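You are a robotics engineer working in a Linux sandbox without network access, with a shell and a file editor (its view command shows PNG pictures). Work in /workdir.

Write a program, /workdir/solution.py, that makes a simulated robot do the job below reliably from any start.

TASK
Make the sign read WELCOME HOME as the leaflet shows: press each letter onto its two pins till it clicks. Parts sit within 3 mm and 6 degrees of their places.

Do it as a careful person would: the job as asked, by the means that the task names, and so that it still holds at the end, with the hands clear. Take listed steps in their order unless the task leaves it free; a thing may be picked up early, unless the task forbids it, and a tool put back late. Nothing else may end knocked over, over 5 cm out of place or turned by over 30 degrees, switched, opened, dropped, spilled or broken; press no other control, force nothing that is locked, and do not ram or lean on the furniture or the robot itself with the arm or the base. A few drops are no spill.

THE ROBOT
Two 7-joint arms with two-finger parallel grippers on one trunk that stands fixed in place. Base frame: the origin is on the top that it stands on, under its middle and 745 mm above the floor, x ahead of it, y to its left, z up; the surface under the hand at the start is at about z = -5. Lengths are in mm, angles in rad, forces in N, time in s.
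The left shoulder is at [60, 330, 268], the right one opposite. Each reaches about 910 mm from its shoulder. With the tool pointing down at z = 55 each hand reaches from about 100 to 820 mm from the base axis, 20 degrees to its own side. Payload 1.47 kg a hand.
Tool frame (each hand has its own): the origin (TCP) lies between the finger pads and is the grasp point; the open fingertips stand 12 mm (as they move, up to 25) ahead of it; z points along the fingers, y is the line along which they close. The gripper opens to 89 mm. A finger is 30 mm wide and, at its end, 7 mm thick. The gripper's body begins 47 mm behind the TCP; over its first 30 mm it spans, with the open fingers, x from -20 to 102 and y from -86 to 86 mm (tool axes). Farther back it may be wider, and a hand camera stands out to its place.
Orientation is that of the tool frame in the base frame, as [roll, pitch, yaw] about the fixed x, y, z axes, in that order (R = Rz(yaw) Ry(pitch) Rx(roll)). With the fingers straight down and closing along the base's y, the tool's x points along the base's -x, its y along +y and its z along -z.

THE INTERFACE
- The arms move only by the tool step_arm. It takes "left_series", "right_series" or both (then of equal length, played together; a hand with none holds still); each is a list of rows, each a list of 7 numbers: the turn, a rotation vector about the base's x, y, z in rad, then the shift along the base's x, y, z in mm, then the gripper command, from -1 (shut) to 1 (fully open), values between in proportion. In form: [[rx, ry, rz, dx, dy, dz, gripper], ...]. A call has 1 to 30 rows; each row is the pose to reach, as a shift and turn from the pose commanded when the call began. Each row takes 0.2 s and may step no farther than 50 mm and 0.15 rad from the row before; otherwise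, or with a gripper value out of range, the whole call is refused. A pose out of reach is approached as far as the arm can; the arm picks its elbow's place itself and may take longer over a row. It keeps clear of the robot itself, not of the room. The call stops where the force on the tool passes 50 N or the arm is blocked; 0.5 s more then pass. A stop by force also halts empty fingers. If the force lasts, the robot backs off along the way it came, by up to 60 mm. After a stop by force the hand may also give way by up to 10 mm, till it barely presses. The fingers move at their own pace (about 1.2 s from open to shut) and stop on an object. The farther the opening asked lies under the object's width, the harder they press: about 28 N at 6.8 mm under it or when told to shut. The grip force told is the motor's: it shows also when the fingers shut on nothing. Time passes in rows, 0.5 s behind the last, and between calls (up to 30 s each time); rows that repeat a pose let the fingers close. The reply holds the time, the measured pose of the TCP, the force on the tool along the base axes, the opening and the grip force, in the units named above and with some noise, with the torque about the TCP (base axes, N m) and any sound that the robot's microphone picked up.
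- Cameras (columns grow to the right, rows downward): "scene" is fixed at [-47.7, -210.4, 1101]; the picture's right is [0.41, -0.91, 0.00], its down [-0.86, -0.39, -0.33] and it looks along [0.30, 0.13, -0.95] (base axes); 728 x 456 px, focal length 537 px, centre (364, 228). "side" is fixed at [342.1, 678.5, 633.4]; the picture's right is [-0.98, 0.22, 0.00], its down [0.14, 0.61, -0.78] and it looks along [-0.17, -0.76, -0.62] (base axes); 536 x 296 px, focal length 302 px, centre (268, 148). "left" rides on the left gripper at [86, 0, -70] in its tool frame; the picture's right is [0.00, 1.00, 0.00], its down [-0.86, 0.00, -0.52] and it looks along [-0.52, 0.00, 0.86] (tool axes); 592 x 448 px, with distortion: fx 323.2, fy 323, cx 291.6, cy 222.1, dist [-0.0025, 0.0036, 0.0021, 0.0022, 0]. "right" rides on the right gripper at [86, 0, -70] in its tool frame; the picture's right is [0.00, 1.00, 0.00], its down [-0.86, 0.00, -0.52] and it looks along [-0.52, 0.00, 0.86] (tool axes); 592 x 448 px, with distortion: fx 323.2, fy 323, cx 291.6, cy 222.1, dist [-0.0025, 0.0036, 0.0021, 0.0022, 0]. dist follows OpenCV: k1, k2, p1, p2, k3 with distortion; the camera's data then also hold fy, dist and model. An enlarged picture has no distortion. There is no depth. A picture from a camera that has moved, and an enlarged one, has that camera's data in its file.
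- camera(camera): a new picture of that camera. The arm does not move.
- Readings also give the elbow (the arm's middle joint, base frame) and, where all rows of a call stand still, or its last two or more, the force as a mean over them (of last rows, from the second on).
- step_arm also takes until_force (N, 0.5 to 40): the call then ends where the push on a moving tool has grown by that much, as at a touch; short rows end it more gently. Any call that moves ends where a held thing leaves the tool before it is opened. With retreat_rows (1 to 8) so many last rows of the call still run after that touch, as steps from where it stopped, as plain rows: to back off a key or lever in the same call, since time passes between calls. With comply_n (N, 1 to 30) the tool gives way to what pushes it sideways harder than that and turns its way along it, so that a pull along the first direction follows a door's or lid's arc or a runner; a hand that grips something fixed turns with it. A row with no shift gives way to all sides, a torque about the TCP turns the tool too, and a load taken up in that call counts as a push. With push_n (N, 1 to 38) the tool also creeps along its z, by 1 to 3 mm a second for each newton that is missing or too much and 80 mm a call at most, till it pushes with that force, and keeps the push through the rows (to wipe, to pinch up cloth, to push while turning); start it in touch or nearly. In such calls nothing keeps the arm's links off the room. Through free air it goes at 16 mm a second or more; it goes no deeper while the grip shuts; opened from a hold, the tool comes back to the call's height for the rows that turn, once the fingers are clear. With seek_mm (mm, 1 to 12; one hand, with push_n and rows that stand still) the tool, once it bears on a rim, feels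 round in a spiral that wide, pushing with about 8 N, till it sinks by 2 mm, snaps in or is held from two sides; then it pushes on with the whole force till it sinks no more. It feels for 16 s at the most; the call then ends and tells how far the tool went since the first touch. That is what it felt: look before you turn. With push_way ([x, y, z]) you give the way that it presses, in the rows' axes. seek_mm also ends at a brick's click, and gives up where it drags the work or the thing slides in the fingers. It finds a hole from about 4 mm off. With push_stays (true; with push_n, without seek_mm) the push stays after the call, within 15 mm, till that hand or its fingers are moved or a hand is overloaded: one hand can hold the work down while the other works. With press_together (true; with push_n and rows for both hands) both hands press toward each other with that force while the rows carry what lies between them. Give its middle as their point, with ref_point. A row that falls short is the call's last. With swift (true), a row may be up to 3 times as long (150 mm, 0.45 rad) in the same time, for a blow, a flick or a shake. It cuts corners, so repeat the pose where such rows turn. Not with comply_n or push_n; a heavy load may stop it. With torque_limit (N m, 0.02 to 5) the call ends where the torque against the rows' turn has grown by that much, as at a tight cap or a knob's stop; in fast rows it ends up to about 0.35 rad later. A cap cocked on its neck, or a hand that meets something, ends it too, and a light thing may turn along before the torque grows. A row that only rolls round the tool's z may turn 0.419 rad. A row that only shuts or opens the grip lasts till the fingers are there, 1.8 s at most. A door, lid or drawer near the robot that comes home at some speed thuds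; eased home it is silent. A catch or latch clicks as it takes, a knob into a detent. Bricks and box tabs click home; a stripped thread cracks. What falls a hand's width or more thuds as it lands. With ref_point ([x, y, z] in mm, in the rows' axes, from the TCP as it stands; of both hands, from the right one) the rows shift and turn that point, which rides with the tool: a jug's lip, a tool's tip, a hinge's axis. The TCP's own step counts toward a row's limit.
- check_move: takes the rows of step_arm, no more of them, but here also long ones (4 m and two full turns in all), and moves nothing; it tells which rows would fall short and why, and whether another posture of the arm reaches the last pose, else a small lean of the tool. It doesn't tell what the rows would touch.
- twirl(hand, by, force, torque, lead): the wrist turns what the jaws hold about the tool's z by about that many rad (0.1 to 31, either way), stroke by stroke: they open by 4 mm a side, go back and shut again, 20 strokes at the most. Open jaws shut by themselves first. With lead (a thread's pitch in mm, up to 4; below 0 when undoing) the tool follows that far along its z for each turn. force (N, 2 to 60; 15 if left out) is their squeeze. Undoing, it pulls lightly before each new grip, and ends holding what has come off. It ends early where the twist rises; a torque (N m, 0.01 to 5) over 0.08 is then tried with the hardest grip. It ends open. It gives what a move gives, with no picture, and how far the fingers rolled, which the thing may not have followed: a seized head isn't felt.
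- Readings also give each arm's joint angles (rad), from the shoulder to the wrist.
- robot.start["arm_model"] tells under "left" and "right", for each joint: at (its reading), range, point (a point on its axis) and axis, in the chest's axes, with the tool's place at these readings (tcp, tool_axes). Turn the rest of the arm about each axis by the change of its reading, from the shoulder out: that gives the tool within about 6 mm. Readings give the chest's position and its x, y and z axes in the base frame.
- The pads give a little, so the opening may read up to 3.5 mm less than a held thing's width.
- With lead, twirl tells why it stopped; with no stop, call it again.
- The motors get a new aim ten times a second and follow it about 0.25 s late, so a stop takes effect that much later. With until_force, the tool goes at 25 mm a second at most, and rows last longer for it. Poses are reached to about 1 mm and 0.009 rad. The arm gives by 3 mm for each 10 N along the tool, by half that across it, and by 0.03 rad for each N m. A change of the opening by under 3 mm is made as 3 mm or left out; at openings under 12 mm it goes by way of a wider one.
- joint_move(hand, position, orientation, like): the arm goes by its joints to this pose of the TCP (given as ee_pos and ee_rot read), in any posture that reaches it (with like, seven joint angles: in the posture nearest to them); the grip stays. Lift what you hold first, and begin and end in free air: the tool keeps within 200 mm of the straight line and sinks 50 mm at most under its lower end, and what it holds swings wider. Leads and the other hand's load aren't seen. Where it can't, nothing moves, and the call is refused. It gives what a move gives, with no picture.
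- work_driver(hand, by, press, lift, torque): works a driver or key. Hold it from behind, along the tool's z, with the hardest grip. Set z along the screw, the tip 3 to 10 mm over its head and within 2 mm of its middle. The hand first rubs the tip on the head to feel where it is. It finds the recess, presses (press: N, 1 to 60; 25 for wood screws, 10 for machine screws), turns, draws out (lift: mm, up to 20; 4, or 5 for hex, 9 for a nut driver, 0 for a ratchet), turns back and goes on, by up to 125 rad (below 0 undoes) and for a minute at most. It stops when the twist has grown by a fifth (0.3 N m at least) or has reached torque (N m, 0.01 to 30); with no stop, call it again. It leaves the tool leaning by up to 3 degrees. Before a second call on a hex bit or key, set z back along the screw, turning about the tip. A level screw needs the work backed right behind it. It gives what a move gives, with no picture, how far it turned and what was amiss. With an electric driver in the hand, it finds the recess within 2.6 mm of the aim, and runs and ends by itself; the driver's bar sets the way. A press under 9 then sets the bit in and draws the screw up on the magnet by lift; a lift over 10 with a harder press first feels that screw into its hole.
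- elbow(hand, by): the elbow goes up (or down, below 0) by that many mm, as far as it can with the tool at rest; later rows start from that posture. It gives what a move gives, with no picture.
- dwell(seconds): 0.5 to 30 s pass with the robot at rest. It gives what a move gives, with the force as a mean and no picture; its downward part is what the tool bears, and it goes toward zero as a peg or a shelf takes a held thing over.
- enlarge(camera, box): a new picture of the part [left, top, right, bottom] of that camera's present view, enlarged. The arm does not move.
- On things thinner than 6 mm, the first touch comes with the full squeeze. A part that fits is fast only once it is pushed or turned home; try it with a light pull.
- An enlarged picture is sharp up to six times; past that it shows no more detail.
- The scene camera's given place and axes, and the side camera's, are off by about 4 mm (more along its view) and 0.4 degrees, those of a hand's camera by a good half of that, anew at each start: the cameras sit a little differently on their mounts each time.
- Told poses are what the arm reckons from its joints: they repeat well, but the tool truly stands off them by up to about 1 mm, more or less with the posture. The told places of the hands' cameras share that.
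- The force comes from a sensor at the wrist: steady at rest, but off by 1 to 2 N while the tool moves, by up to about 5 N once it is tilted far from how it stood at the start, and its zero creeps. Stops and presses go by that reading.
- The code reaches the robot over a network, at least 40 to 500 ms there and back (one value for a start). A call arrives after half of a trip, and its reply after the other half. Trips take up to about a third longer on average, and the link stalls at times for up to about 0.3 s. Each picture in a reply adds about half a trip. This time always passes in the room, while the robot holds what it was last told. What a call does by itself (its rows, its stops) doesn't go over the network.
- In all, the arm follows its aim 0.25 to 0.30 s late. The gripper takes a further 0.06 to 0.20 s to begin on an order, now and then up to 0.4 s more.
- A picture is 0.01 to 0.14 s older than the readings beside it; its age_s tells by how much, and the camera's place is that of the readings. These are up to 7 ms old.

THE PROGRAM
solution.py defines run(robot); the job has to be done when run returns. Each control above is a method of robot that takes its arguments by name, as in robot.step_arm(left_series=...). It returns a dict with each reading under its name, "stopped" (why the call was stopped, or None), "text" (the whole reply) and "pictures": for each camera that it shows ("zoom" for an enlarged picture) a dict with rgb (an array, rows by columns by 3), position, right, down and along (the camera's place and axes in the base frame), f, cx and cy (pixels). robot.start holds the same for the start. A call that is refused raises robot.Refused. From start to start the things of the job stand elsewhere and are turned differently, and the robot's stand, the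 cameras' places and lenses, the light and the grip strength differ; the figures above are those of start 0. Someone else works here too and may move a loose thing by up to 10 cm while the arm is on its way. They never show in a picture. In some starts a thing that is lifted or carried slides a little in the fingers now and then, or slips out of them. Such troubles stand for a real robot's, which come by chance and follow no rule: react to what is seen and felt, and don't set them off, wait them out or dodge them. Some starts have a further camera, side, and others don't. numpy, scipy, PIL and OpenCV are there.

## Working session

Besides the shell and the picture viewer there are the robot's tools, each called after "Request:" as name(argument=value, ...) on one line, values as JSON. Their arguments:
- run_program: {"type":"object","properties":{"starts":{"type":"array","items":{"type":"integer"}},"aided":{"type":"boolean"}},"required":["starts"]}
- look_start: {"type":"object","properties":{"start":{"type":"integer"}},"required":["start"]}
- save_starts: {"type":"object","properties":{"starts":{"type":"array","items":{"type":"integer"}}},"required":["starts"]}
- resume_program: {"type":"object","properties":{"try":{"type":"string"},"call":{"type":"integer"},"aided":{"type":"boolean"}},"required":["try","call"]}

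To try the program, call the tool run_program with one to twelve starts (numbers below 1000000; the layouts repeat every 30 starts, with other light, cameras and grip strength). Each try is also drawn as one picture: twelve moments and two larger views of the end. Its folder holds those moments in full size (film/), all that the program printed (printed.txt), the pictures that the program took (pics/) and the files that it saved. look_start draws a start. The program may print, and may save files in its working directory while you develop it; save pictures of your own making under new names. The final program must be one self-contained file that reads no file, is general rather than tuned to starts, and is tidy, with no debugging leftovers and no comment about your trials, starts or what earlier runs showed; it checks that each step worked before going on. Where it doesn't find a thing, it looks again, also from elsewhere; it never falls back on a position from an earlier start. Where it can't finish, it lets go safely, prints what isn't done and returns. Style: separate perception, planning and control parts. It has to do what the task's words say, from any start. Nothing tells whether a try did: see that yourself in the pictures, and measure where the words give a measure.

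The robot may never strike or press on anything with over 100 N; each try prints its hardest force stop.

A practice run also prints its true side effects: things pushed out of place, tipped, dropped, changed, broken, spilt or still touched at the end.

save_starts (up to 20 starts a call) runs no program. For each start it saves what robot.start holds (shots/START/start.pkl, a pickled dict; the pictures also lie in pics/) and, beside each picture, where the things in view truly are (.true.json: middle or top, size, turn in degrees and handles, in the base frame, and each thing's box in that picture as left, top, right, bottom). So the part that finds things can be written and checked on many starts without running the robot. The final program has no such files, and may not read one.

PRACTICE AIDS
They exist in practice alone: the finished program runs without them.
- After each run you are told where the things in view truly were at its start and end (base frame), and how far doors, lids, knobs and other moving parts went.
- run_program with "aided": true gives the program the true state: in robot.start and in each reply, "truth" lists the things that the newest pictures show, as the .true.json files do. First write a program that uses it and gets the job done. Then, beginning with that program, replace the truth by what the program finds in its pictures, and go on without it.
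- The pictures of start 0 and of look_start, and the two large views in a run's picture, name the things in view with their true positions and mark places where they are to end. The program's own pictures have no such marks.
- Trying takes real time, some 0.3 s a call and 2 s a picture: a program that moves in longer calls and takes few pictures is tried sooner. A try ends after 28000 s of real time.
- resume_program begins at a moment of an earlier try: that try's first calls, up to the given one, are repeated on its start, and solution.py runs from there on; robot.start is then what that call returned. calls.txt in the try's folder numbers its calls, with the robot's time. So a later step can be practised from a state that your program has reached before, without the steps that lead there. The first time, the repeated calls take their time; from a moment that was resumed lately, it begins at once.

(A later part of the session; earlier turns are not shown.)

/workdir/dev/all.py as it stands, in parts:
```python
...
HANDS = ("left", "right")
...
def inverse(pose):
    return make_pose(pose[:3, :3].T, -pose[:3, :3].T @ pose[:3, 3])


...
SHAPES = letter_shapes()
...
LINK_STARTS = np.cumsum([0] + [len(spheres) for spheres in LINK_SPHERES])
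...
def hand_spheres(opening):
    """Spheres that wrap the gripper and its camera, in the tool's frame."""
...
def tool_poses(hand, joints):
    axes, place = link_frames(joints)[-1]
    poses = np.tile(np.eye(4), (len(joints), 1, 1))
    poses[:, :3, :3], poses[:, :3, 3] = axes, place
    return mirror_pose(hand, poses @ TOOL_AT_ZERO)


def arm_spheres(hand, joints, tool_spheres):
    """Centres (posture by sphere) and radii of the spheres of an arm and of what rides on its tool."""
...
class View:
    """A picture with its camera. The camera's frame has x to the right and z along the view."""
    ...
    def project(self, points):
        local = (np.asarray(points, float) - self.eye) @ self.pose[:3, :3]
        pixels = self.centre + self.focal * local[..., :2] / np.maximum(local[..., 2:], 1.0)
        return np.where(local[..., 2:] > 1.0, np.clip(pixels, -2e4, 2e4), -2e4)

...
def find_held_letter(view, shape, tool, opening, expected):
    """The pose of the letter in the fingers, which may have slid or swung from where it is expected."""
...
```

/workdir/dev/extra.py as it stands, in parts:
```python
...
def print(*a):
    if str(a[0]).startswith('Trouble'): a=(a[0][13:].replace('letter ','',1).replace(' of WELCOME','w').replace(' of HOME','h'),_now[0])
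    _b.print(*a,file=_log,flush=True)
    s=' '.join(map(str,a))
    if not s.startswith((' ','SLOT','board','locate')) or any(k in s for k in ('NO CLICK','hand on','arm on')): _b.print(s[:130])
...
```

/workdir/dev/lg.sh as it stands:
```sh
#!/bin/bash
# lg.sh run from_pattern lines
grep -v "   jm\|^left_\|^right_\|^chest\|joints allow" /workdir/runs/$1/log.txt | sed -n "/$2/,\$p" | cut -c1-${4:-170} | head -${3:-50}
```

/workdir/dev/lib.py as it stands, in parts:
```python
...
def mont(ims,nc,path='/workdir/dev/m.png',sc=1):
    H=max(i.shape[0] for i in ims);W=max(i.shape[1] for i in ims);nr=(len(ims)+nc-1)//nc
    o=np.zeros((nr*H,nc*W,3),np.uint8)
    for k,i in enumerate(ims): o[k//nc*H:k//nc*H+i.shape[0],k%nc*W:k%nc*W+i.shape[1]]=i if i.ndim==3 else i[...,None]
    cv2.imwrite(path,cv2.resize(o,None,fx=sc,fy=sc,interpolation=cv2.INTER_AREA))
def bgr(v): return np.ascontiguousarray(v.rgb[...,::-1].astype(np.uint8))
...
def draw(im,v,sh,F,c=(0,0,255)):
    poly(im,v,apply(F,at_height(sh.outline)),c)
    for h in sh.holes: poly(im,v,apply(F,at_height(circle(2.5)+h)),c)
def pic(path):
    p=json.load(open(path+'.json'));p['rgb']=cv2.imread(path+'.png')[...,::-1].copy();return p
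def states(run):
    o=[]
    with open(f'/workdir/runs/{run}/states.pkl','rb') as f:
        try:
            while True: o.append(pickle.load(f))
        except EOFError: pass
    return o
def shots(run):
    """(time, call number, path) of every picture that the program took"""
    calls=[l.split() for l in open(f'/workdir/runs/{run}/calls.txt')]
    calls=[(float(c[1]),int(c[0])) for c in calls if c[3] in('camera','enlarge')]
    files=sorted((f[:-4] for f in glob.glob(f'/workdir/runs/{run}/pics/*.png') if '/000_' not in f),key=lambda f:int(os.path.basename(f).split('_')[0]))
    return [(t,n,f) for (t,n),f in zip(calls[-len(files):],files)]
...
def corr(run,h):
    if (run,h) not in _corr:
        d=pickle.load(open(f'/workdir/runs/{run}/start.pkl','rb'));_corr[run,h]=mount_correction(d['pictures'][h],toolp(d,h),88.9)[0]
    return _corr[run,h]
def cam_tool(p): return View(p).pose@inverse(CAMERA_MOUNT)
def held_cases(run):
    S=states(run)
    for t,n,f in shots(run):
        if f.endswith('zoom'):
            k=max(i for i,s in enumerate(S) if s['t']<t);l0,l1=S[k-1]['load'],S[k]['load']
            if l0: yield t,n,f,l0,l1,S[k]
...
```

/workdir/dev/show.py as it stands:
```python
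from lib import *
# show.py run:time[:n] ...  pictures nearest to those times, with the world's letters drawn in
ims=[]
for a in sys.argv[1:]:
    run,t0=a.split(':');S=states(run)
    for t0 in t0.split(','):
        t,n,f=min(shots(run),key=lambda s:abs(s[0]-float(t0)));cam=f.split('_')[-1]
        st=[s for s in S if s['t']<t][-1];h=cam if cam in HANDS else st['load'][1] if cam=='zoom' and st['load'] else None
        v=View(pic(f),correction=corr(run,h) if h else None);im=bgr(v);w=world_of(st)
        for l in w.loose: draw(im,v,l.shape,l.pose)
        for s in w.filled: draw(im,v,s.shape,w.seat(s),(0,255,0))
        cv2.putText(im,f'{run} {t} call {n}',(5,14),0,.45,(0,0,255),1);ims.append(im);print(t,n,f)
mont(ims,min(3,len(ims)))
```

```bash
cd /workdir && dev/lg.sh 017_start3 "SLOT W" 40; ls runs/017_start3 runs/017_start3/film; cd dev && python -c "
from lib import *
for r in ('017_start3',):
    print([(t,n,f.split('_')[-1]) for t,n,f in shots(r) if t<140])
"
```

```text
SLOT W 8.6
 search W 281 [433.71  -7.1   11.  ]
 search W 274 [ 108.19 -451.33   11.  ]
 pick [  48.99 -428.08    7.69] 10 right 5 lean 0.5 play 14.0 cost 18.0 5.2
  seen [  48.89 -427.84    6.21] 0.98 0.001
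  grip 0.9 27.2 F [-0.4, -0.2, 0.5] off [ 0.2  -0.41 -0.65]
 lay [ 147.69 -123.7     6.62] 0.7
  STOP 44.6 stopped (right hand): the held thing left the tool; the commanded pose is now the measured one
W (1w): it slipped out of the fingers. 44.6
  fallen [(array([ 300.15, -355.23,    6.77]), 0.0, np.float64(0.99))]
 pick [ 300.15 -355.2     6.73] -102 left 1 lean 0.0 play 14.0 cost 2.9 0.3
  seen [ 299.49 -354.17    5.61] 1.0 0.004
  grip 0.6 27.3 F [0.0, 0.0, 0.1] off [-0.64 -0.01  0.24]
 mount 0.3
  held 0.94 [ 0.05  0.17 -0.67] [-0.06 -0.03 -0.28] w 50.0
  seat 2 2 miss [0.03 0.03] moved [ 2.45  1.96 -0.07] 0.03
  above [ -0.24   0.28  -0.14  -0.13   0.1  -23.16]
  down [-0.1  -0.03 -5.96] [0.1, -0.1, -0.4]
  down [0.1  0.06 1.44] [-1.7, -0.6, -0.3]
  held 1.0 [-0.57  0.13  0.24] [ 0.21 -0.26  0.25] w 50.0
  sits [ 0.2   0.43 -0.21] [0.12 0.05 0.38]
  tip press 0.5 left [ 0.81 -0.27  2.71] [-0.2, 1.0, 1.6] True
  tip press 0 left [-0.38  0.54  2.81] [0.0, 0.2, 1.1] True
  tip press 1 left [-0.69  0.52  2.61] [-0.4, 0.3, 1.0] True
  tip press 0 left [-0.18  0.44  2.71] [0.0, 0.0, 0.6] True
  tip press 1 left [-0.19  0.72  2.71] [-0.6, 0.6, 1.1] True
  NO CLICK
SLOT E 161.6
 pick [301.49 314.7    7.34] 7 right 0 lean 0.0 play 14.0 cost 0.9 0.2
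  seen [300.47 318.13   5.67] 1.0 0.001
  grip 0.6 27.4 F [-0.8, -0.1, 0.3] off [0.62 0.04 0.29]
 mount 0.2
  held 0.91 [ 1.19 -0.42  0.29] [ 0.01 -1.14 -0.1 ] w 50.0
  seat 3 3 miss [0.08 0.03] moved [ 0.57  0.45 -0.04] 0.12
  above [ -0.05   0.21   0.09  -0.16   0.31 -23.62]
  down [-0.22  0.45 -7.52] [-0.8, -0.3, 0.0]
  down [ 0.48  0.11 -1.63] [-0.8, -0.3, -0.4]
  held 1.0 [ 0.34  0.32 -0.27] [0.02 0.49 0.06] w 50.0
  sits [ 0.31 -0.85  2.75] [ 0.56  0.03 -0.14]
  tip press 0.5 right [-0.97 -1.58  1.27] [-0.7, -0.5, 3.4] True
runs/017_start3:
calls.txt
film
film.png
log.txt
pics
printed.txt
solution.py
start.pkl
states.pkl

runs/017_start3/film:
00_0s.png
01_36s.png
02_71s.png
03_96s.png
04_137s.png
05_202s.png
06_288s.png
07_400s.png
08_552s.png
09_647s.png
10_757s.png
11_848s.png
[(8.8, 3, 'left'), (13.6, 5, 'left'), (22.6, 9, 'right'), (29.1, 13, 'right'), (49.1, 24, 'right'), (66.5, 34, 'left'), (79.1, 41, 'zoom'), (89.2, 47, 'zoom')]
```

```bash
cd /workdir/dev && python -c "
from lib import *
ims=[]
def crop(r,t,c=None,R=90,k=3):
    t,n,f=min(shots(r),key=lambda s:abs(s[0]-t));v=View(pic(f));im=bgr(v)
    if c is not None:
        u=v.project(np.array(c)).astype(int);im=im[max(0,u[1]-R):u[1]+R,max(0,u[0]-R):u[0]+R];im=cv2.resize(im,None,fx=k,fy=k,interpolation=cv2.INTER_CUBIC)
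    else: im=cv2.resize(im,(540,410),interpolation=cv2.INTER_AREA)
    ims.append(im)
r='017_start3'
crop(r,29.1,(49,-428,6));crop(r,66.5,(300,-355,6));crop(r,79.1)
r='017_start7'
print([(t,n,f.split('_')[-1]) for t,n,f in shots(r) if t<140])
z=[s for s in shots(r) if s[2].endswith('zoom')][0]
crop(r,z[0])
mont(ims,2)
"
```

```text
[(12.3, 4, 'left'), (24.5, 10, 'right'), (42.6, 20, 'right'), (49.2, 23, 'right'), (59.5, 30, 'zoom'), (65.7, 34, 'zoom'), (95.2, 46, 'left'), (111.6, 55, 'zoom'), (127.4, 62, 'left')]
```

View /workdir/dev/m.png

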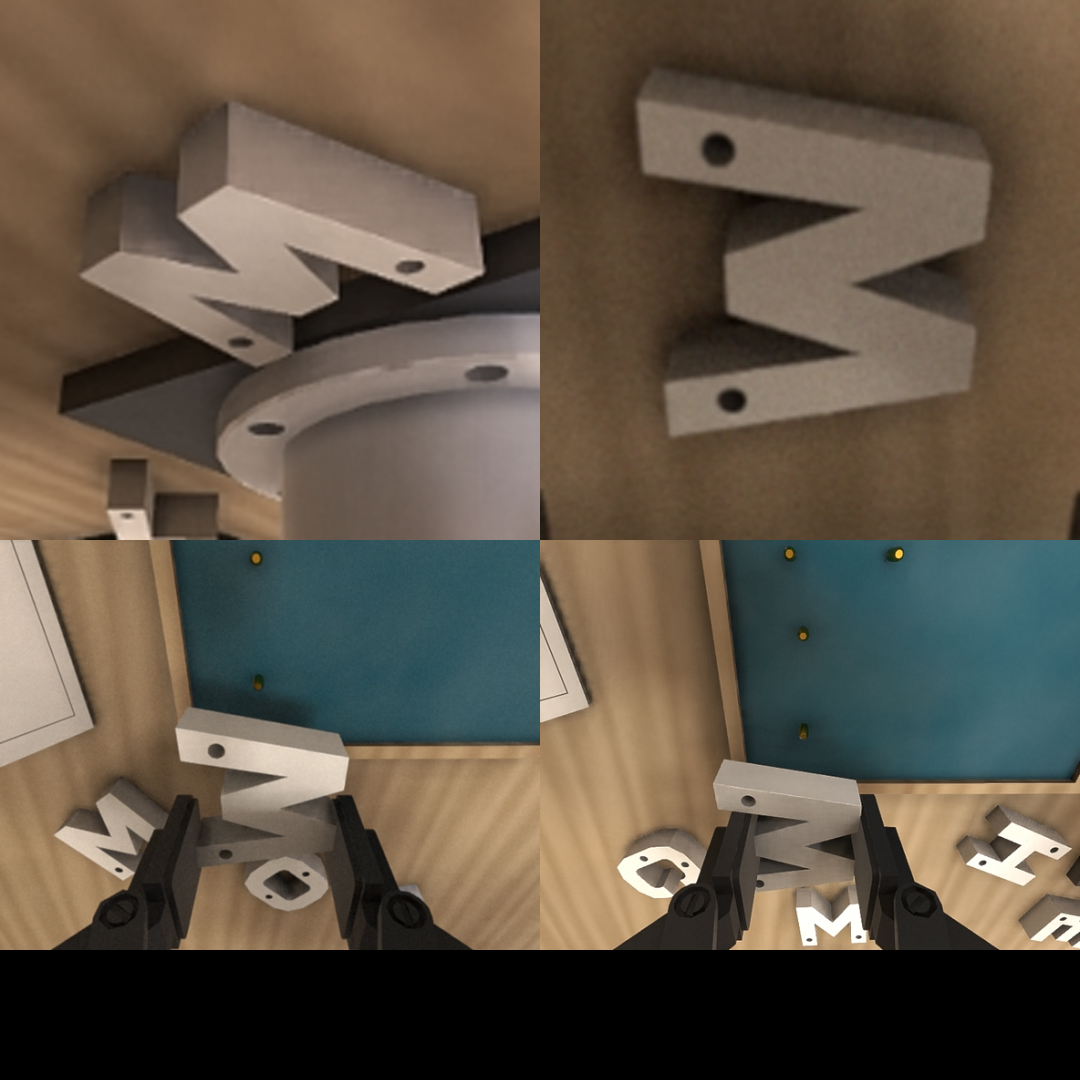

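```bash
cd /workdir && for r in 1 9 11; do grep -h "REFUSED" runs/017_start$r/log.txt | cut -c1-120 | sort | uniq -c | sort -rn | head -4; done; for r in 7 21 24; do echo == $r; grep -v "^left_\|^right_\|^chest\|joints allow" runs/017_start$r/log.txt | grep -B3 -A2 "STOP.*\(force\|block\)" | cut -c1-200; tail -3 runs/017_start$r/printed.txt; done
```

```text
     97   REFUSED [-2.07 -1.25 -0.01  2.77 -0.    1.62  1.92] [-2.35 -1.42  0.    2.86  0.    1.7   2.52] 0.33889072568930534 th
     48   REFUSED [-2.01 -1.25  0.01  2.83  0.    1.57  1.98] [-2.35 -1.42  0.    2.86  0.    1.7   2.52] 0.3388911019416934 the
     42   REFUSED [-2.04 -1.27 -0.02  2.77 -0.01  1.64  1.92] [-2.35 -1.42  0.    2.86  0.    1.7   2.52] 0.3389083778385084 the
      2   REFUSED [-1.81 -1.07 -0.01  2.66  0.    1.55  1.29] [-2.35 -1.42  0.    2.86  0.    1.7   2.52] 0.33889072568930534 th
     26   REFUSED [-0.17 -1.24  0.01  2.87  0.    1.51  2.05] [-0.4  -1.3  -0.01  2.84 -0.01  1.6   2.7 ] 0.34965989616856996 th
      2   REFUSED [ 0.07 -1.18  0.02  2.89  0.01  1.43  1.39] [-0.4  -1.3  -0.01  2.84 -0.01  1.6   2.7 ] 0.34965989616856996 th
      1   REFUSED [ 1.6  -0.81  0.02  3.04 -0.01  0.92 -2.46] [-0.4  -1.3  -0.01  2.84 -0.01  1.6   2.7 ] 0.34965989616856996 th
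      1   REFUSED [ 0.59 -1.05  0.01  2.94 -0.01  1.26  0.12] [-0.4  -1.3  -0.01  2.84 -0.01  1.6   2.7 ] 0.34965989616856996 th
     48   REFUSED [ 0.78 -1.44 -0.05  2.92 -0.06  1.66 -0.56] [ 1.06 -1.52 -0.07  2.98 -0.07  1.69 -0.63] 0.2829659658495451 the
     36   REFUSED [ 0.91 -1.48 -0.05  2.95 -0.05  1.67 -0.6 ] [ 1.06 -1.52 -0.07  2.98 -0.07  1.69 -0.63] 0.2829659658495451 the
      2   REFUSED [ 0.77 -1.44 -0.04  2.92 -0.05  1.66 -0.55] [ 1.06 -1.52 -0.07  2.98 -0.07  1.69 -0.63] 0.2829659658495451 the
      1   REFUSED [-0.04 -1.17 -0.05  2.73 -0.04  1.58 -0.3 ] [ 1.06 -1.52 -0.07  2.98 -0.07  1.69 -0.63] 0.2829659658495451 the
== 7
  sits [ 0.35 -0.33  2.64] [ 0.16 -0.1  -0.16]
   jm right [329. 206.  83.] [ 1.12  0.59 -0.01  1.65  0.01  0.9   1.05] off 4.0 dq 1.57 t 193.6
  heard snap 198.8
  STOP 198.8 stopped in row 18 (right hand): the force on the tool passed its limit at 50 N (the readings are from after the stop); the commanded pose is now the m
  tip press 0.5 right [-0.8  -0.43  1.66] [0.2, -0.2, 0.5] True
SLOT L 200.2
RESULT 11 11 710.2
The sign reads WELCOME HOME.
real 1143 cpu 60
== 21
  held 0.99 [0.07 0.07 0.1 ] [-0.   -0.04  0.02] w 49.9
  sits [-0.22  0.07  1.76] [ 0.27 -0.24 -0.09]
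   jm right [ 383. -335.   83.] [-0.03 -0.22  0.01  2.75  0.    0.61  1.6 ] off 3.0 dq 0.11 t 365.0
  STOP 369.4 stopped in row 12 (right hand): the force on the tool passed its limit at 50 N (the readings are from after the stop); the commanded pose is now the m
  tip press 0.5 right [-0.06 -0.09  0.37] [0.4, -0.1, 3.0] True
   jm right [ 384. -316.   83.] [ 0.06 -0.22 -0.02  2.75 -0.01  0.61 -1.48] off 3.0 dq 3.08 t 375.6
RESULT 11 11 717.1
The sign reads WELCOME HOME.
real 1050 cpu 38
== 24
  held 1.0 [-0.28  0.2   0.07] [ 0.05  0.11 -0.09] w 49.9
  sits [ 0.16 -0.5   3.04] [ 0.11  0.17 -0.18]
   jm right [294.  53.  89.] [ 1.01  0.15  0.01  2.3  -0.    0.69 -2.18] off 5.0 dq 4.68 t 125.1
  STOP 130.3 stopped in row 16 (right hand): the force on the tool passed its limit at 50 N (the readings are from after the stop); the commanded pose is now the m
  tip press 0.5 right [-0.67 -0.56  1.08] [-0.3, -0.1, 1.9] True
   jm right [276.  52.  89.] [ 1.04  0.12  0.01  2.34 -0.    0.68  1.  ] off 1.0 dq 3.17 t 136.4
RESULT 11 11 850.7
The sign reads WELCOME HOME.
real 1320 cpu 72
```

```bash
cd /workdir && cat dev/t20.py dev/t17.py; grep -v "^left_\|^right_\|^chest\|joints allow" runs/017_start1/log.txt | grep -B6 -m1 REFUSED | cut -c1-160;  grep -v "^left_\|^right_\|^chest\|joints allow" runs/017_start11/log.txt | grep -B6 -m1 REFUSED | cut -c1-160
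```

```text
from lib import *
import re
def arr(s): return np.array([float(x) for x in s.replace(',',' ').split()])
names=['base','l1','l2','l3','l4','l5','l6','hand']
def desc(q,op):
    hs=hand_spheres(op);c,r=arm_spheres('right',q[None],hs);c=c[0];o=[]
    E=list(LINK_STARTS)+[len(c)]
    for a in range(6):
        for b in range(max(a+2,4),8):
            if (a,b) in((2,4),(3,5),(4,6)):continue
            g=gaps(c[None,E[b]:E[b+1]],r[E[b]:E[b+1]],c[None,E[a]:E[a+1]],r[E[a]:E[a+1]])[0];i,j=np.unravel_index(g.argmin(),g.shape)
            o.append((g.min(),f'{names[a]}{j}-{names[b]}{hs[i,:3].round() if b==7 else i} {g.min():.0f} z{c[E[b]+i,2]:.0f}'))
    g=gaps(c[None,E[2]:],r[E[2]:],MAST_SPHERES[:,:3],MAST_SPHERES[:,3])[0];i,j=np.unravel_index(g.argmin(),g.shape);o.append((g.min(),f'mast{j}-{i+E[2]} {g.min():.0f}'))
    return ' | '.join(x[1] for x in sorted(o)[:3])
seen=set()
for run in sorted(glob.glob('../runs/015*')):
    txt=open(run+'/log.txt').read();S=states(run[8:])
    for m in re.finditer(r'STOP short.*?chest axes',txt,re.S):
        b=m.group(0);h=re.search(r'(left|right) joints allow',b).group(1);q=arr(re.search(h+r'_joint angles: \[(.*?)\]',b).group(1));op=float(re.search(h+r'_grip_width: (\S+)',b).group(1))
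        print('short',run[-7:],q,op,desc(q,op))
    for m in re.finditer(r'REFUSED \[(.*?)\] \[(.*?)\]',txt):
        a,q=arr(m.group(1)),arr(m.group(2))
        if m.group(2) in seen: continue
        seen.add(m.group(2));op=[s['asked'][h] for s in S for h in HANDS if abs(s['q'][h]-a).max()<.011][0]
        print('refus',run[-7:],q,op,desc(q,op))
from lib import *
for run in sys.argv[1:]:
    out=[];D=[]
    for t,n,f,l,l1,st in held_cases(run):
        p=pic(f);v=View(p,correction=corr(run,l[1]));T=cam_tool(p);sh=SHAPES[l[0]];w=sh.grips[l[2]].width+.6
        P,s=find_held_letter(v,sh,T,w,T@inverse(l[3]))
        fingers=[box(T @ shift(0, side * (w / 2 + 4), finger_reach(w) - 25), (15, 4, 25)) for side in (-1, 1)]
        bad=0
        for d in ((0,0,5),(0,0,-5),(5,0,0),(-5,0,0),(0,0,-10),(-4,0,4)):
            G=shift(*T[:3,:3]@d)@P
            for a in (False,False,True): G,s2=fit_letter(v,sh,G,(4,4,4,.07,.07,.05),fingers,a)
            if np.linalg.norm((G-P)[:3,3])>1: bad=max(bad,s2)
        out.append(f'{l[0]}{s:.2f}/{bad:.2f}')
        if l1: D.append(np.r_[(inverse(T)@P-inverse(l1[3]))[:3,3],np.degrees(turn_between(inverse(l1[3]),inverse(T)@P))])
    print(' '.join(out));print(np.mean(D,0),np.std(D,0))
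   jm right [  73. -288.  502.] [-1.43 -1.2   0.07  1.81  0.03  2.51  0.82] off 5.0 dq 0.5 t 327.0
   jm right [ -77. -309.  204.] [-2.19 -1.74 -0.55  2.88 -0.59  1.95  1.42] off 9.0 dq 1.07 t 329.3
 search L 7 [-20.14 377.73  11.  ]
   jm right [  73. -288.  502.] [-1.44 -1.2   0.07  1.81  0.03  2.51  0.82] off 5.0 dq 1.08 t 333.8
   jm right [ 149. -277.  522.] [-0.96 -1.03  0.24  1.72  0.22  2.41  0.72] off 7.0 dq 0.45 t 335.4
   jm right [ 299. -256.  300.] [-0.04 -0.83  0.23  2.49  0.17  1.48 -0.2 ] off 4.0 dq 0.95 t 337.5
  REFUSED [-1.17 -0.81 -0.02  2.49 -0.02  1.46  0.02] [-2.35 -1.42  0.    2.86  0.    1.7   2.52] 0.3389083778385084 the robot refused a move: it found no way t
   jm right [399.  13. 471.] [ 0.56  0.17  0.28  1.12 -0.05  1.86 -0.18] off 2.0 dq 1.58 t 1135.9
   jm right [ 347. -563.  393.] [-0.81 -0.34  0.14  1.91 -0.03  1.58  0.84] off 5.0 dq 1.41 t 1139.1
   jm right [ -79. -528.  238.] [-2.18 -0.85 -0.    2.69 -0.    1.3   1.85] off 7.0 dq 1.41 t 1142.4
 search E 2 [134.92 292.39  11.  ]
   jm right [ 151. -563.  300.] [-1.2  -0.81  0.    2.49  0.    1.46 -0.  ] off 9.0 dq 1.87 t 1146.1
   jm left [228. 352. 263.] [-0.05 -1.17 -0.05  2.73 -0.04  1.58 -0.3 ] off 3.0 dq 1.11 t 1148.6
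  REFUSED [-0.04 -1.17 -0.05  2.73 -0.04  1.58 -0.3 ] [ 1.06 -1.52 -0.07  2.98 -0.07  1.69 -0.63] 0.2829659658495451 the robot refused a move: it found no way t
```

```bash
cd /workdir/dev && cat > t20.py <<'E'
from lib import *
import re
def arr(s): return np.array([float(x) for x in s.replace(',',' ').split()])
names=['base','l1','l2','l3','l4','l5','l6','hand']
def G(c,r,c2,r2): return np.linalg.norm(c[:,None]-c2,axis=2)-r[:,None]-r2
def desc(q,op,n=3):
    hs=hand_spheres(op);c,r=arm_spheres('right',q[None],hs);c=c[0];o=[]
    E=list(LINK_STARTS)+[len(c)]
    for a in range(3):
        for b in range(5,8):
            g=G(c[E[b]:E[b+1]],r[E[b]:E[b+1]],c[E[a]:E[a+1]],r[E[a]:E[a+1]]);i,j=np.unravel_index(g.argmin(),g.shape)
            o.append((g.min(),f'{names[a]}{j}-{names[b]}{hs[i,:3].round() if b==7 else i} {g.min():.0f} z{c[E[b]+i,2]:.0f}'))
    o.sort();return o[0][0],' | '.join(x[1] for x in o[:n])
seen=set();ok=[]
for run in sorted(sum((glob.glob(f'../runs/{a}*') for a in sys.argv[1:]),[])):
    txt=open(run+'/log.txt').read();S=states(run[8:])
    for m in re.finditer(r'REFUSED \[(.*?)\] \[(.*?)\]',txt):
        a,q=arr(m.group(1)),arr(m.group(2))
        if m.group(2) in seen: continue
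        seen.add(m.group(2));op=[s['asked'][h] for s in S for h in HANDS if abs(s['q'][h]-a).max()<.011][0]
        print('refus',run[-7:],q,op,desc(q,op)[1])
    for k in {(*s['q'][h].round(2),s['asked'][h]) for s in S for h in HANDS}: ok.append((*desc(np.array(k[:7]),k[7],1),np.array(k)))
ok.sort(key=lambda o:o[0])
for o in ok[:14]: print(o[1:])
print(len(ok),[sum(o[0]<m for o in ok) for m in (10,15,20,25,30,40)])
E
python t20.py 017
```

```text
refus _start1 [-2.35 -1.42  0.    2.86  0.    1.7   2.52] 88.7 l14-hand[ 92.   0. -83.] 15 z322 | l20-hand[  0.  69. -60.] 24 z298 | base4-hand[12. 48.  9.] 72 z230
refus start11 [ 1.06 -1.52 -0.07  2.98 -0.07  1.69 -0.63] 88.9 l16-hand[  0. -69. -60.] 10 z262 | l20-hand[  0. -69. -60.] 15 z262 | base4-hand[-12. -48.   8.] 41 z194
refus _start9 [ 1.25 -0.06  0.16  1.46 -0.24  1.79  1.92] 63.4 l29-l50 227 z674 | l29-hand[  0.  57. -52.] 326 z503 | l29-l62 358 z694
refus _start9 [ 1.68 -0.58 -0.    2.34 -0.2   1.61  2.87] 63.4 l29-l50 161 z583 | l14-hand[ 92.   0. -83.] 165 z405 | l26-hand[ 92.   0. -83.] 189 z405
refus _start9 [-0.4  -1.3  -0.01  2.84 -0.01  1.6   2.7 ] 88.9 l14-hand[ 92.   0. -83.] 19 z321 | l20-hand[  0.  69. -60.] 57 z298 | base4-hand[12. 48.  8.] 95 z230
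('l15-hand[  0. -57. -38.] 15 z298', array([ 0.05, -1.35, -0.07,  2.78, -0.07,  1.72, -1.16, 88.9 ]))
('l20-l64 16 z279', array([-0.25, -0.07,  1.32,  2.77, -2.98, -0.39,  2.43, 63.4 ]))
('l15-hand[  0. -57. -38.] 17 z299', array([ 0.04, -1.35, -0.07,  2.78, -0.06,  1.71, -1.16, 88.9 ]))
('l15-hand[  0. -57. -38.] 17 z298', array([ 0.05, -1.35, -0.07,  2.78, -0.07,  1.71, -1.16, 88.9 ]))
('l20-l65 17 z271', array([-0.24, -0.27,  1.17,  2.8 , -2.62, -0.5 ,  1.96, 63.4 ]))
('l15-hand[  0. -57. -38.] 17 z298', array([ 0.05, -1.35, -0.07,  2.78, -0.07,  1.71, -1.15, 88.9 ]))
('l15-hand[  0. -57. -38.] 17 z298', array([ 0.06, -1.35, -0.07,  2.78, -0.07,  1.71, -1.14, 88.9 ]))
('l16-hand[  0. -69. -60.] 17 z271', array([ 0.91, -1.48, -0.05,  2.95, -0.05,  1.67, -0.6 , 88.9 ]))
('l16-hand[  0.  69. -60.] 18 z295', array([-2.47, -1.37, -0.01,  2.86, -0.01,  1.66,  2.28, 88.9 ]))
('l16-hand[  0.  69. -60.] 19 z296', array([-2.47, -1.38, -0.01,  2.86, -0.01,  1.66,  2.29, 88.9 ]))
('l14-hand[ 92.   0. -83.] 22 z321', array([ 0.21, -1.35,  0.01,  2.85,  0.01,  1.64,  2.53, 88.9 ]))
('l16-hand[  0.  69. -60.] 22 z296', array([ 0.06, -1.38, -0.03,  2.86, -0.03,  1.66,  2.36, 88.9 ]))
('l16-hand[  0. -57. -38.] 22 z302', array([ 1.63, -1.3 ,  0.25,  2.74,  0.24,  1.69, -1.84, 88.9 ]))
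('l14-hand[ 92.   0. -83.] 22 z321', array([-2.71, -1.39, -0.15,  2.85, -0.14,  1.68,  2.7 , 88.9 ]))
4990 [np.int64(0), np.int64(1), np.int64(10), np.int64(29), np.int64(44), np.int64(110)]
```

```bash
cd /workdir/dev && cat > t24.py <<'E'
from lib import *
# held fits with low support
ims=[];lim=float(sys.argv[1]);ALL=[]
for run in sys.argv[2:]:
    k=0
    for t,n,f,l,l1,st in held_cases(run):
        p=pic(f);v=View(p,correction=corr(run,l[1]));T=cam_tool(p);sh=SHAPES[l[0]];w=sh.grips[l[2]].width+.6
        P,s=find_held_letter(v,sh,T,w,T@inverse(l[3]));ALL.append(s)
        if s<lim and k<2:
            k+=1;im=bgr(v);draw(im,v,sh,P);draw(im,v,sh,T@inverse(l[3]),(0,255,0));H,W=im.shape[:2]
            im=cv2.resize(im[int(H*.3):,int(W*.18):int(W*.82)],(480,400),interpolation=cv2.INTER_AREA)
            cv2.putText(im,f'{run} {t} {s:.2f}',(5,14),0,.5,(0,0,255),1);ims.append(im)
print(np.sort(ALL)[:30],len(ALL));mont(ims,3)
E
python t24.py .78 017_start{3,9,24,25}
```

```text
[0.59 0.61 0.61 0.65 0.65 0.65 0.65 0.66 0.67 0.69 0.69 0.7  0.7  0.72 0.72 0.72 0.72 0.74 0.74 0.74 0.75 0.75 0.75 0.76 0.76 0.76 0.77 0.77 0.86 0.86] 151
```

View /workdir/dev/m.png

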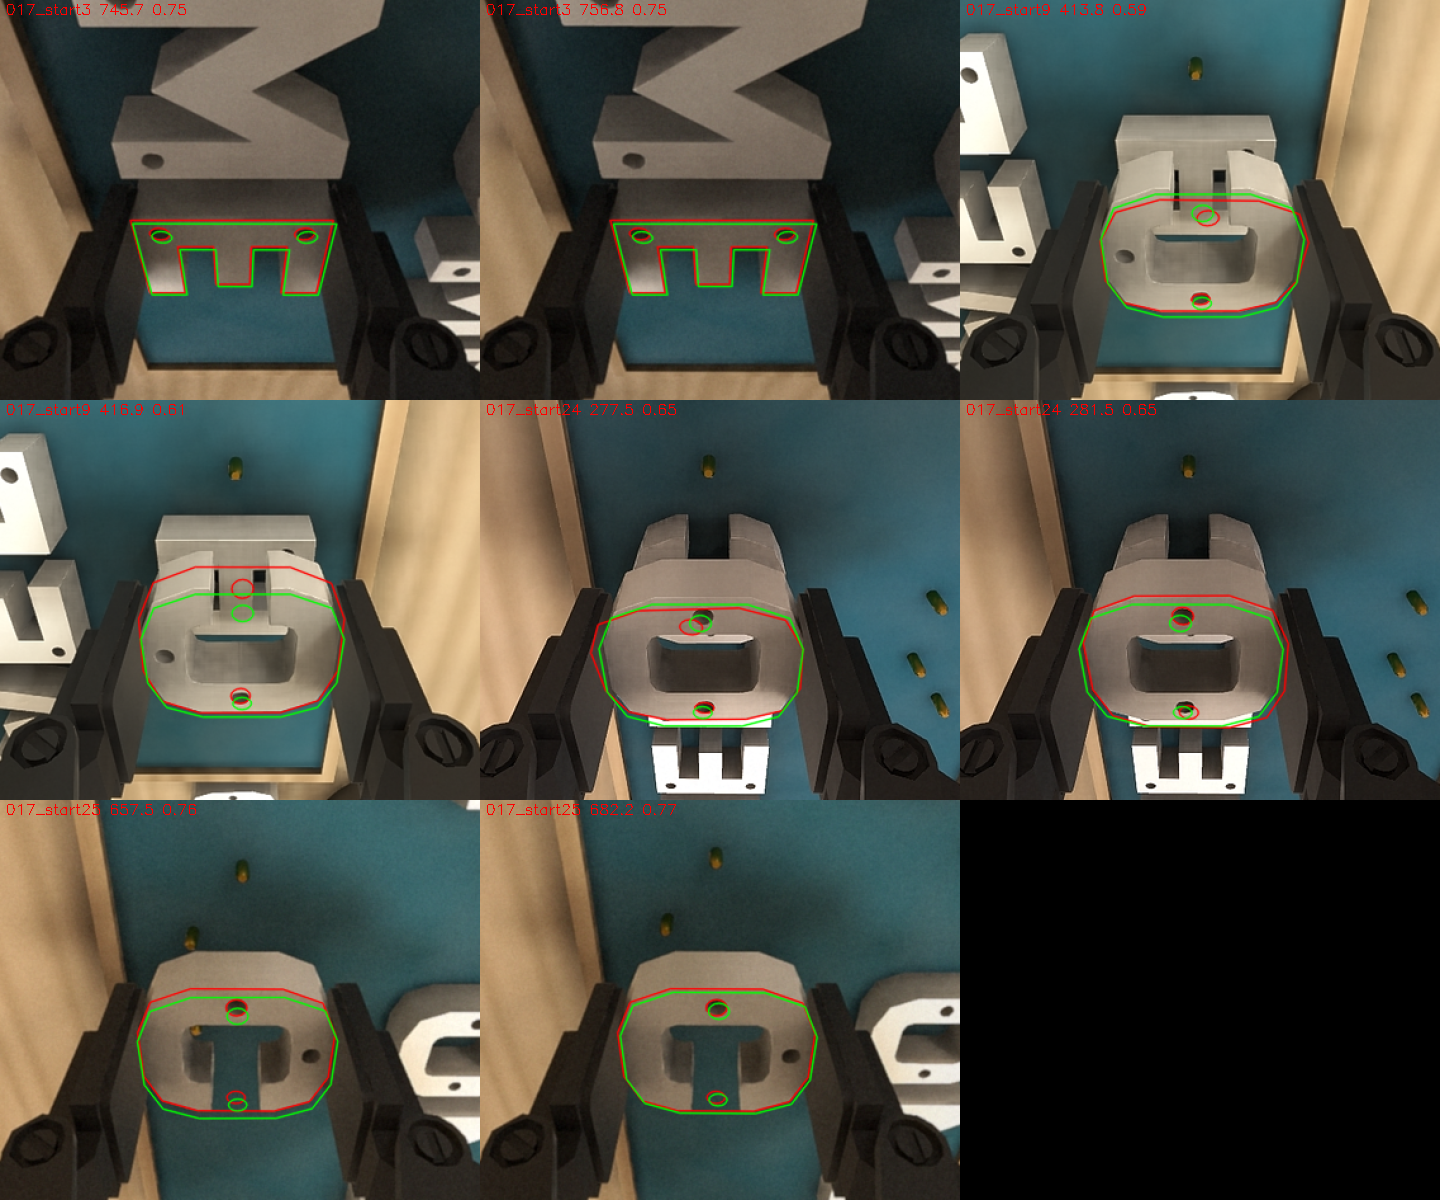

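```bash
cd /workdir/dev && python show.py 017_start11:392,399 017_start1:153 017_start25:502,720 017_start9:224; for r in 9 25; do grep -h "fallen\|slipped\| pick" ../runs/017_start$r/log.txt | sed 's/np.float64//g; s/array//g' | cut -c1-150 | grep -A3 slipped; done
```

```text
395.2 184 /workdir/runs/017_start11/pics/223_left
400.5 186 /workdir/runs/017_start11/pics/225_left
152.2 65 /workdir/runs/017_start1/pics/085_left
500.7 302 /workdir/runs/017_start25/pics/346_left
720.4 411 /workdir/runs/017_start25/pics/460_left
219.3 121 /workdir/runs/017_start9/pics/150_right
O (5w): it slipped out of the fingers. 214.5
  fallen [(([ 378.78, -131.45,   23.15]), 0.01, (1.0)), (([340.75, -89.96,  22.19]), 0.01, (0.84))]
 pick [ 378.78 -131.45   23.15] 132 left 0 lean 0.0 play 14.0 cost -49.9 0.1
 pick [ 725.89 -350.71   10.36] 39 right 0 lean 0.0 play 14.0 cost 1.6 0.1
--
M (3h): it slipped out of the fingers. 557.1
  fallen []
  fallen []
 pick [134.39 178.41   6.32] -3 left 0 lean 0.0 play 14.0 cost 8.7 7.9
--
E (4h): it slipped out of the fingers. 830.9
  fallen [(([-235.18,   -2.48,    6.02]), 0.0, (1.0))]
 pick [-235.23   -2.39    6.19] -59 left 0 lean 0.0 play 14.0 cost 3.1 1.9
 pick [ 45.46 -96.4    8.56] -45 left 0 lean 0.0 play 14.0 cost 5.0 4.4
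--
E (4h): it slipped out of the fingers. 1528.0
  fallen [(([-118.08, -173.86,    7.2 ]), 0.01, (1.0))]
 pick [-117.94 -174.03    6.81] -163 right 0 lean 0.0 play 14.0 cost 3.6 2.2
E (7w): it slipped out of the fingers. 360.7
  fallen [(([547.73, 298.23,  11.25]), 0.01, (1.0))]
 pick [ 435.24 -425.41   10.91] -12 right 0 lean 0.0 play 14.0 cost 1.7 0.6
 pick [320.09 361.17  10.3 ] -12 left 0 lean 0.0 play 14.0 cost 2.5 1.4
--
O (2h): it slipped out of the fingers. 493.6
  fallen []
  fallen []
  fallen []
--
O (2h): it slipped out of the fingers. 711.6
  fallen [(([338.02, 477.22,  10.64]), 0.0, (0.87))]
  fallen [(([337.94, 477.25,  10.41]), 0.0, (0.84))]
  fallen []
```

View /workdir/dev/m.png

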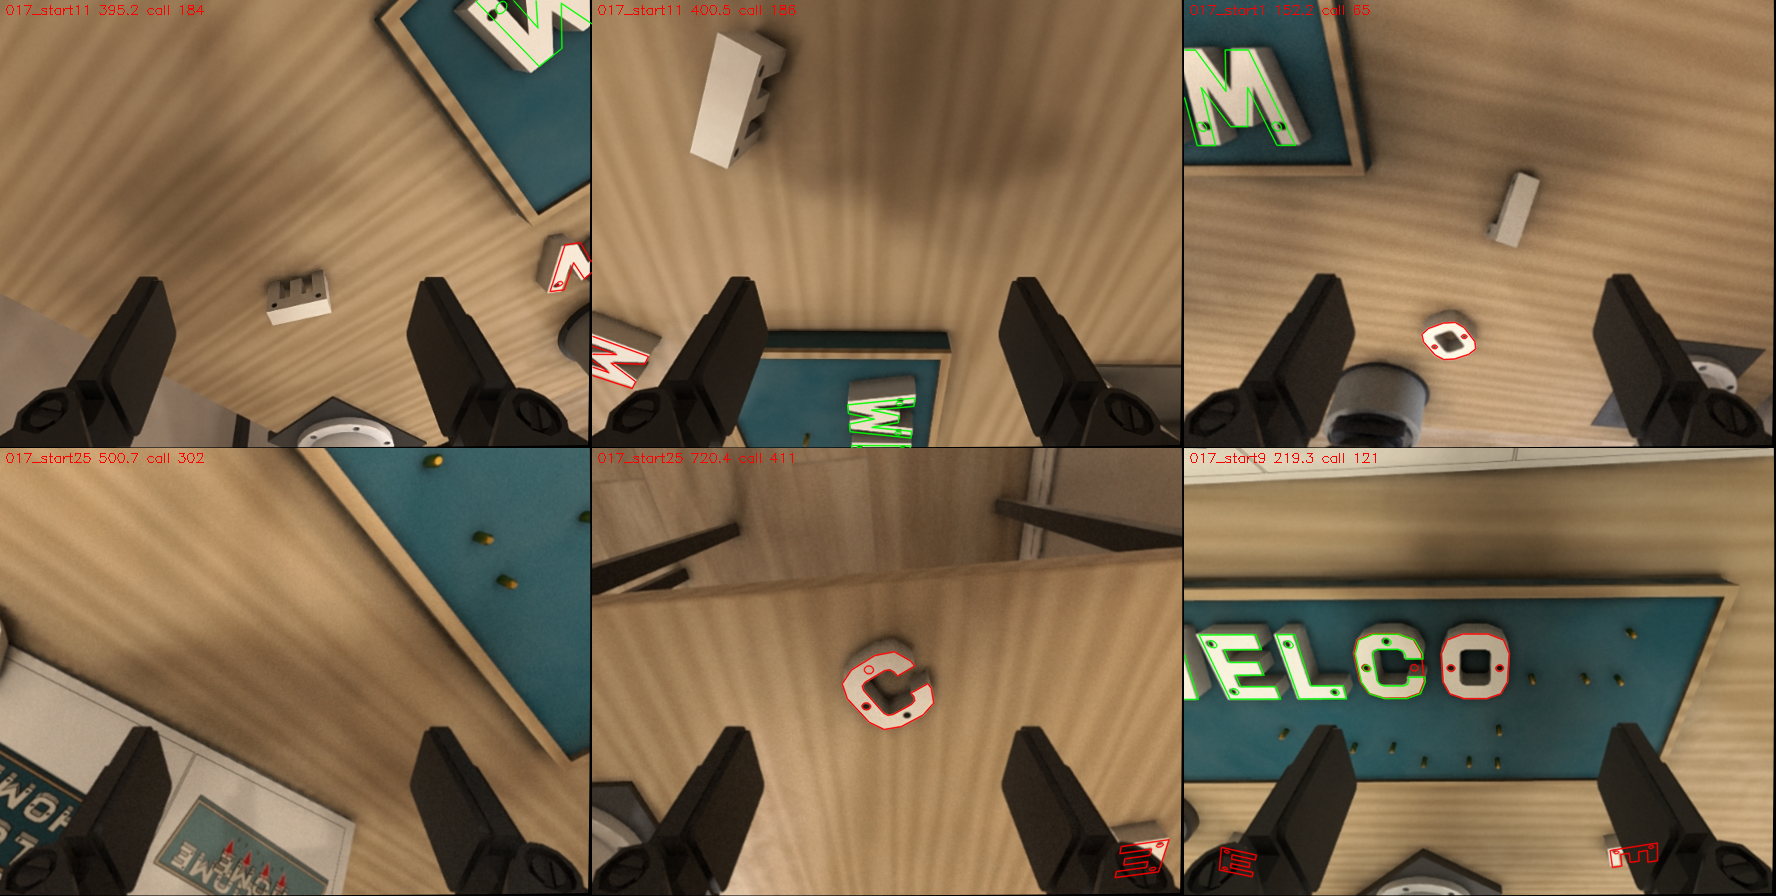

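```bash
cd /workdir/dev && cat > t25.py <<'E'
from lib import *
for run in sorted(sum((glob.glob(f'../runs/{a}*') for a in sys.argv[1:]),[])):
    S=states(run[8:]);seg=[];out=[];n=0
    for s in S+[dict(load=None)]:
        if s['load']: seg.append((s['t'],tool_poses(s['load'][1],s['q'][s['load'][1]][None])[0][:3,3],s['load'][0],s['load'][1][0]))
        elif seg:
            n+=1;k=max(seg,key=lambda x:x[1][2])
            if k[1][2]>112: out.append(f"{k[2]}{k[3]}@{k[0]:.0f} z{k[1][2]:.0f} {seg[0][1][:2].round()}->{seg[-1][1][:2].round()}")
            seg=[]
    print(run[8:],n,'; '.join(out))
E
python t25.py 017; cat t8.py dry.sh
```

```text
017_start1 14 Ml@800 z142 [154. 218.]->[373. 265.]; El@868 z143 [159. 395.]->[206.   2.]
017_start11 12 Er@450 z134 [  45. -177.]->[ 286. -406.]; Mr@667 z150 [133.  -4.]->[ 220. -244.]
017_start13 14 Er@91 z167 [ -44. -201.]->[ 366. -300.]; Cl@256 z197 [182. 425.]->[257. -12.]; Mr@675 z136 [  83. -149.]->[175. -63.]
017_start17 15 
017_start21 13 Cl@248 z118 [583. 133.]->[ 405. -217.]; Er@637 z175 [  38. -220.]->[201. -81.]
017_start24 16 Wr@54 z196 [  23. -130.]->[292.  83.]; Lr@164 z114 [ 557. -344.]->[298.  -1.]; Er@458 z193 [  51. -465.]->[324. 215.]; Ml@668 z194 [ 58. 188.]->[212. -96.]
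017_start25 17 Wr@66 z128 [ 462. -528.]->[ 188. -256.]; Ol@491 z187 [221. 332.]->[441.   1.]; Ol@667 z301 [189. -97.]->[436. 348.]
017_start28 14 El@373 z116 [198. 464.]->[ 317. -160.]; Mr@521 z139 [ 170. -349.]->[422. 121.]; Er@605 z175 [ -30. -211.]->[419.  74.]
017_start3 16 Ol@603 z133 [  49. -101.]->[279. -20.]; Mr@659 z179 [  33. -205.]->[154. -66.]
017_start6 13 
017_start7 17 Hl@471 z132 [205. 357.]->[ 296. -202.]
017_start9 22 Er@67 z233 [-129. -114.]->[268. -11.]; Hl@374 z115 [300. 243.]->[222. -86.]; Ol@428 z114 [340. -90.]->[-145.  139.]; Ol@552 z264 [115.  37.]->[-260.  350.]; Ml@631 z166 [135. 167.]->[-263.   -9.]; Ml@667 z173 [-259.   -9.]->[317. 268.]; Er@798 z300 [-97. -84.]->[-176. -148.]; El@907 z180 [-238.    3.]->[ 42. -93.]; El@937 z301 [ 41. -91.]->[ 41. -92.]; Cl@1002 z138 [-144.  138.]->[339. -87.]; Ol@1200 z200 [339. -88.]->[-123.  117.]; Ml@1329 z143 [318. 268.]->[ 293. -172.]; El@1426 z416 [ 42. -91.]->[-195.  -73.]; Er@1494 z300 [-194.  -73.]->[ -85. -172.]
# dry planning with the true layout
from lib import *
TT=pickle.load(open('tables.pkl','rb'))
for s in map(int,sys.argv[1:]):
    t=truth(s);d=start(s);w=World(TT[s].copy(),t['leaflet'],t['board']);w.set_board(t['board']);w.unseen[:]=False
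    w.loose=[Letter(SHAPES[n],P,1,2) for n,P in t['letters']];w.loose+={1:[Letter(SHAPES['E'],shift(152,365,15,np.radians(-12)),1,2)]}.get(s,[]);Q={h:np.array(d[h+'_joint angles']) for h in HANDS}
    t0=time.time();p=Planner(w,Q);out=[];tr=0;nr=0;legs=0
    S=Router.search
    def cnt(self,f):
        global nr;nr+=1;return S(self,f)
    Router.search=cnt
    def move(h,q,op,load=None):
        global tr,legs
        if abs(Q[h]-q).max()<.02:return
        r=hand_spheres(op);t1=time.time()
        if load:r=np.r_[r,load.shape.spheres(inverse(load.tool))]
        try:
            R=[Q[h]]+Router(Room(h,w,Q[OTHER[h]]),r,Q[h],q,**(dict(laden=bool(load)) if 'laden' in Router.__init__.__code__.co_varnames else {})).route();legs+=len(R)-1
            if load:
                TP=tool_poses(h,np.concatenate([np.linspace(a,b,12) for a,b in zip(R,R[1:])]));P=TP[:,:3,3];e=(TABLE_HALF-abs(apply(inverse(w.table),P)[:,:2])).min();ti=np.arccos(-TP[:,2,2].max())
                if P[:,2].max()>130 or e<40 or ti>.6: out.append(f'[z{P[:,2].max():.0f} e{e:.0f} t{ti:.1f} n{len(R)}]')
        except Trouble: out.append('NOROUTE')
        Q[h]=q;tr+=time.time()-t1
    def go(st,op,load=None): move(OTHER[st.hand],p.parking[OTHER[st.hand]],60);move(st.hand,st.joints,op,load)
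    pins=apply(w.board,w.free_pins());st=p.viewpoints(pins.mean(0),pins,np.ones(22),270)[0];go(st,88.9);out.append(f'v{p.room(st.hand).sees(st.joints,pins).sum()}')
    for k in SLOTS:
        o=k.shape.name
        try:
          for it in range(4):
            pl=p.pick(k)
            if not pl: o+='-NONE' if any(l.shape is k.shape for l in w.loose) else '-hidden';break
            c,l,h,st=pl;o+=f' {h.hand[0]}{st.cost:.0f}'+(f'/h{h.cost:.1f}' if h.cost>1 else '');go(st,h.wide);w.loose.remove(l)
            st=p.board_stance(p.room(h.hand),h,k)
            if st and st.cost<min(p.mounting_costs(k).values())+p.REGRIP_COST: go(st,h.grip.width,h);o+=f'>{st.cost:.0f}';break
            P,st=p.lay_down(h,k);go(st,h.grip.width,h);w.loose.append(Letter(k.shape,P,1,2));o+=f'_LAY{st.cost:.0f}'
        except Trouble as e:o+=' TROUBLE '+str(e)
        w.filled.append(k);out.append(o)
    Router.search=S
    print(s,f'{time.time()-t0:.0f}s route {tr:.0f}s rrt {nr} legs {legs} |',', '.join(out),flush=True)
#!/bin/bash
cd /workdir/dev; export OMP_NUM_THREADS=1 OPENBLAS_NUM_THREADS=1
(python3 t8.py 0 1 2 3 4 5 6 7 8 9 10 11 12 13 > a.txt 2>&1 &  python3 t8.py 14 15 16 17 18 19 20 21 22 23 24 25 26 27 28 29 > b.txt 2>&1; wait); cat a.txt b.txt | sed -E 's/ [A-Z] [lr][0-3]>[0-2],?/ ./g'
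```

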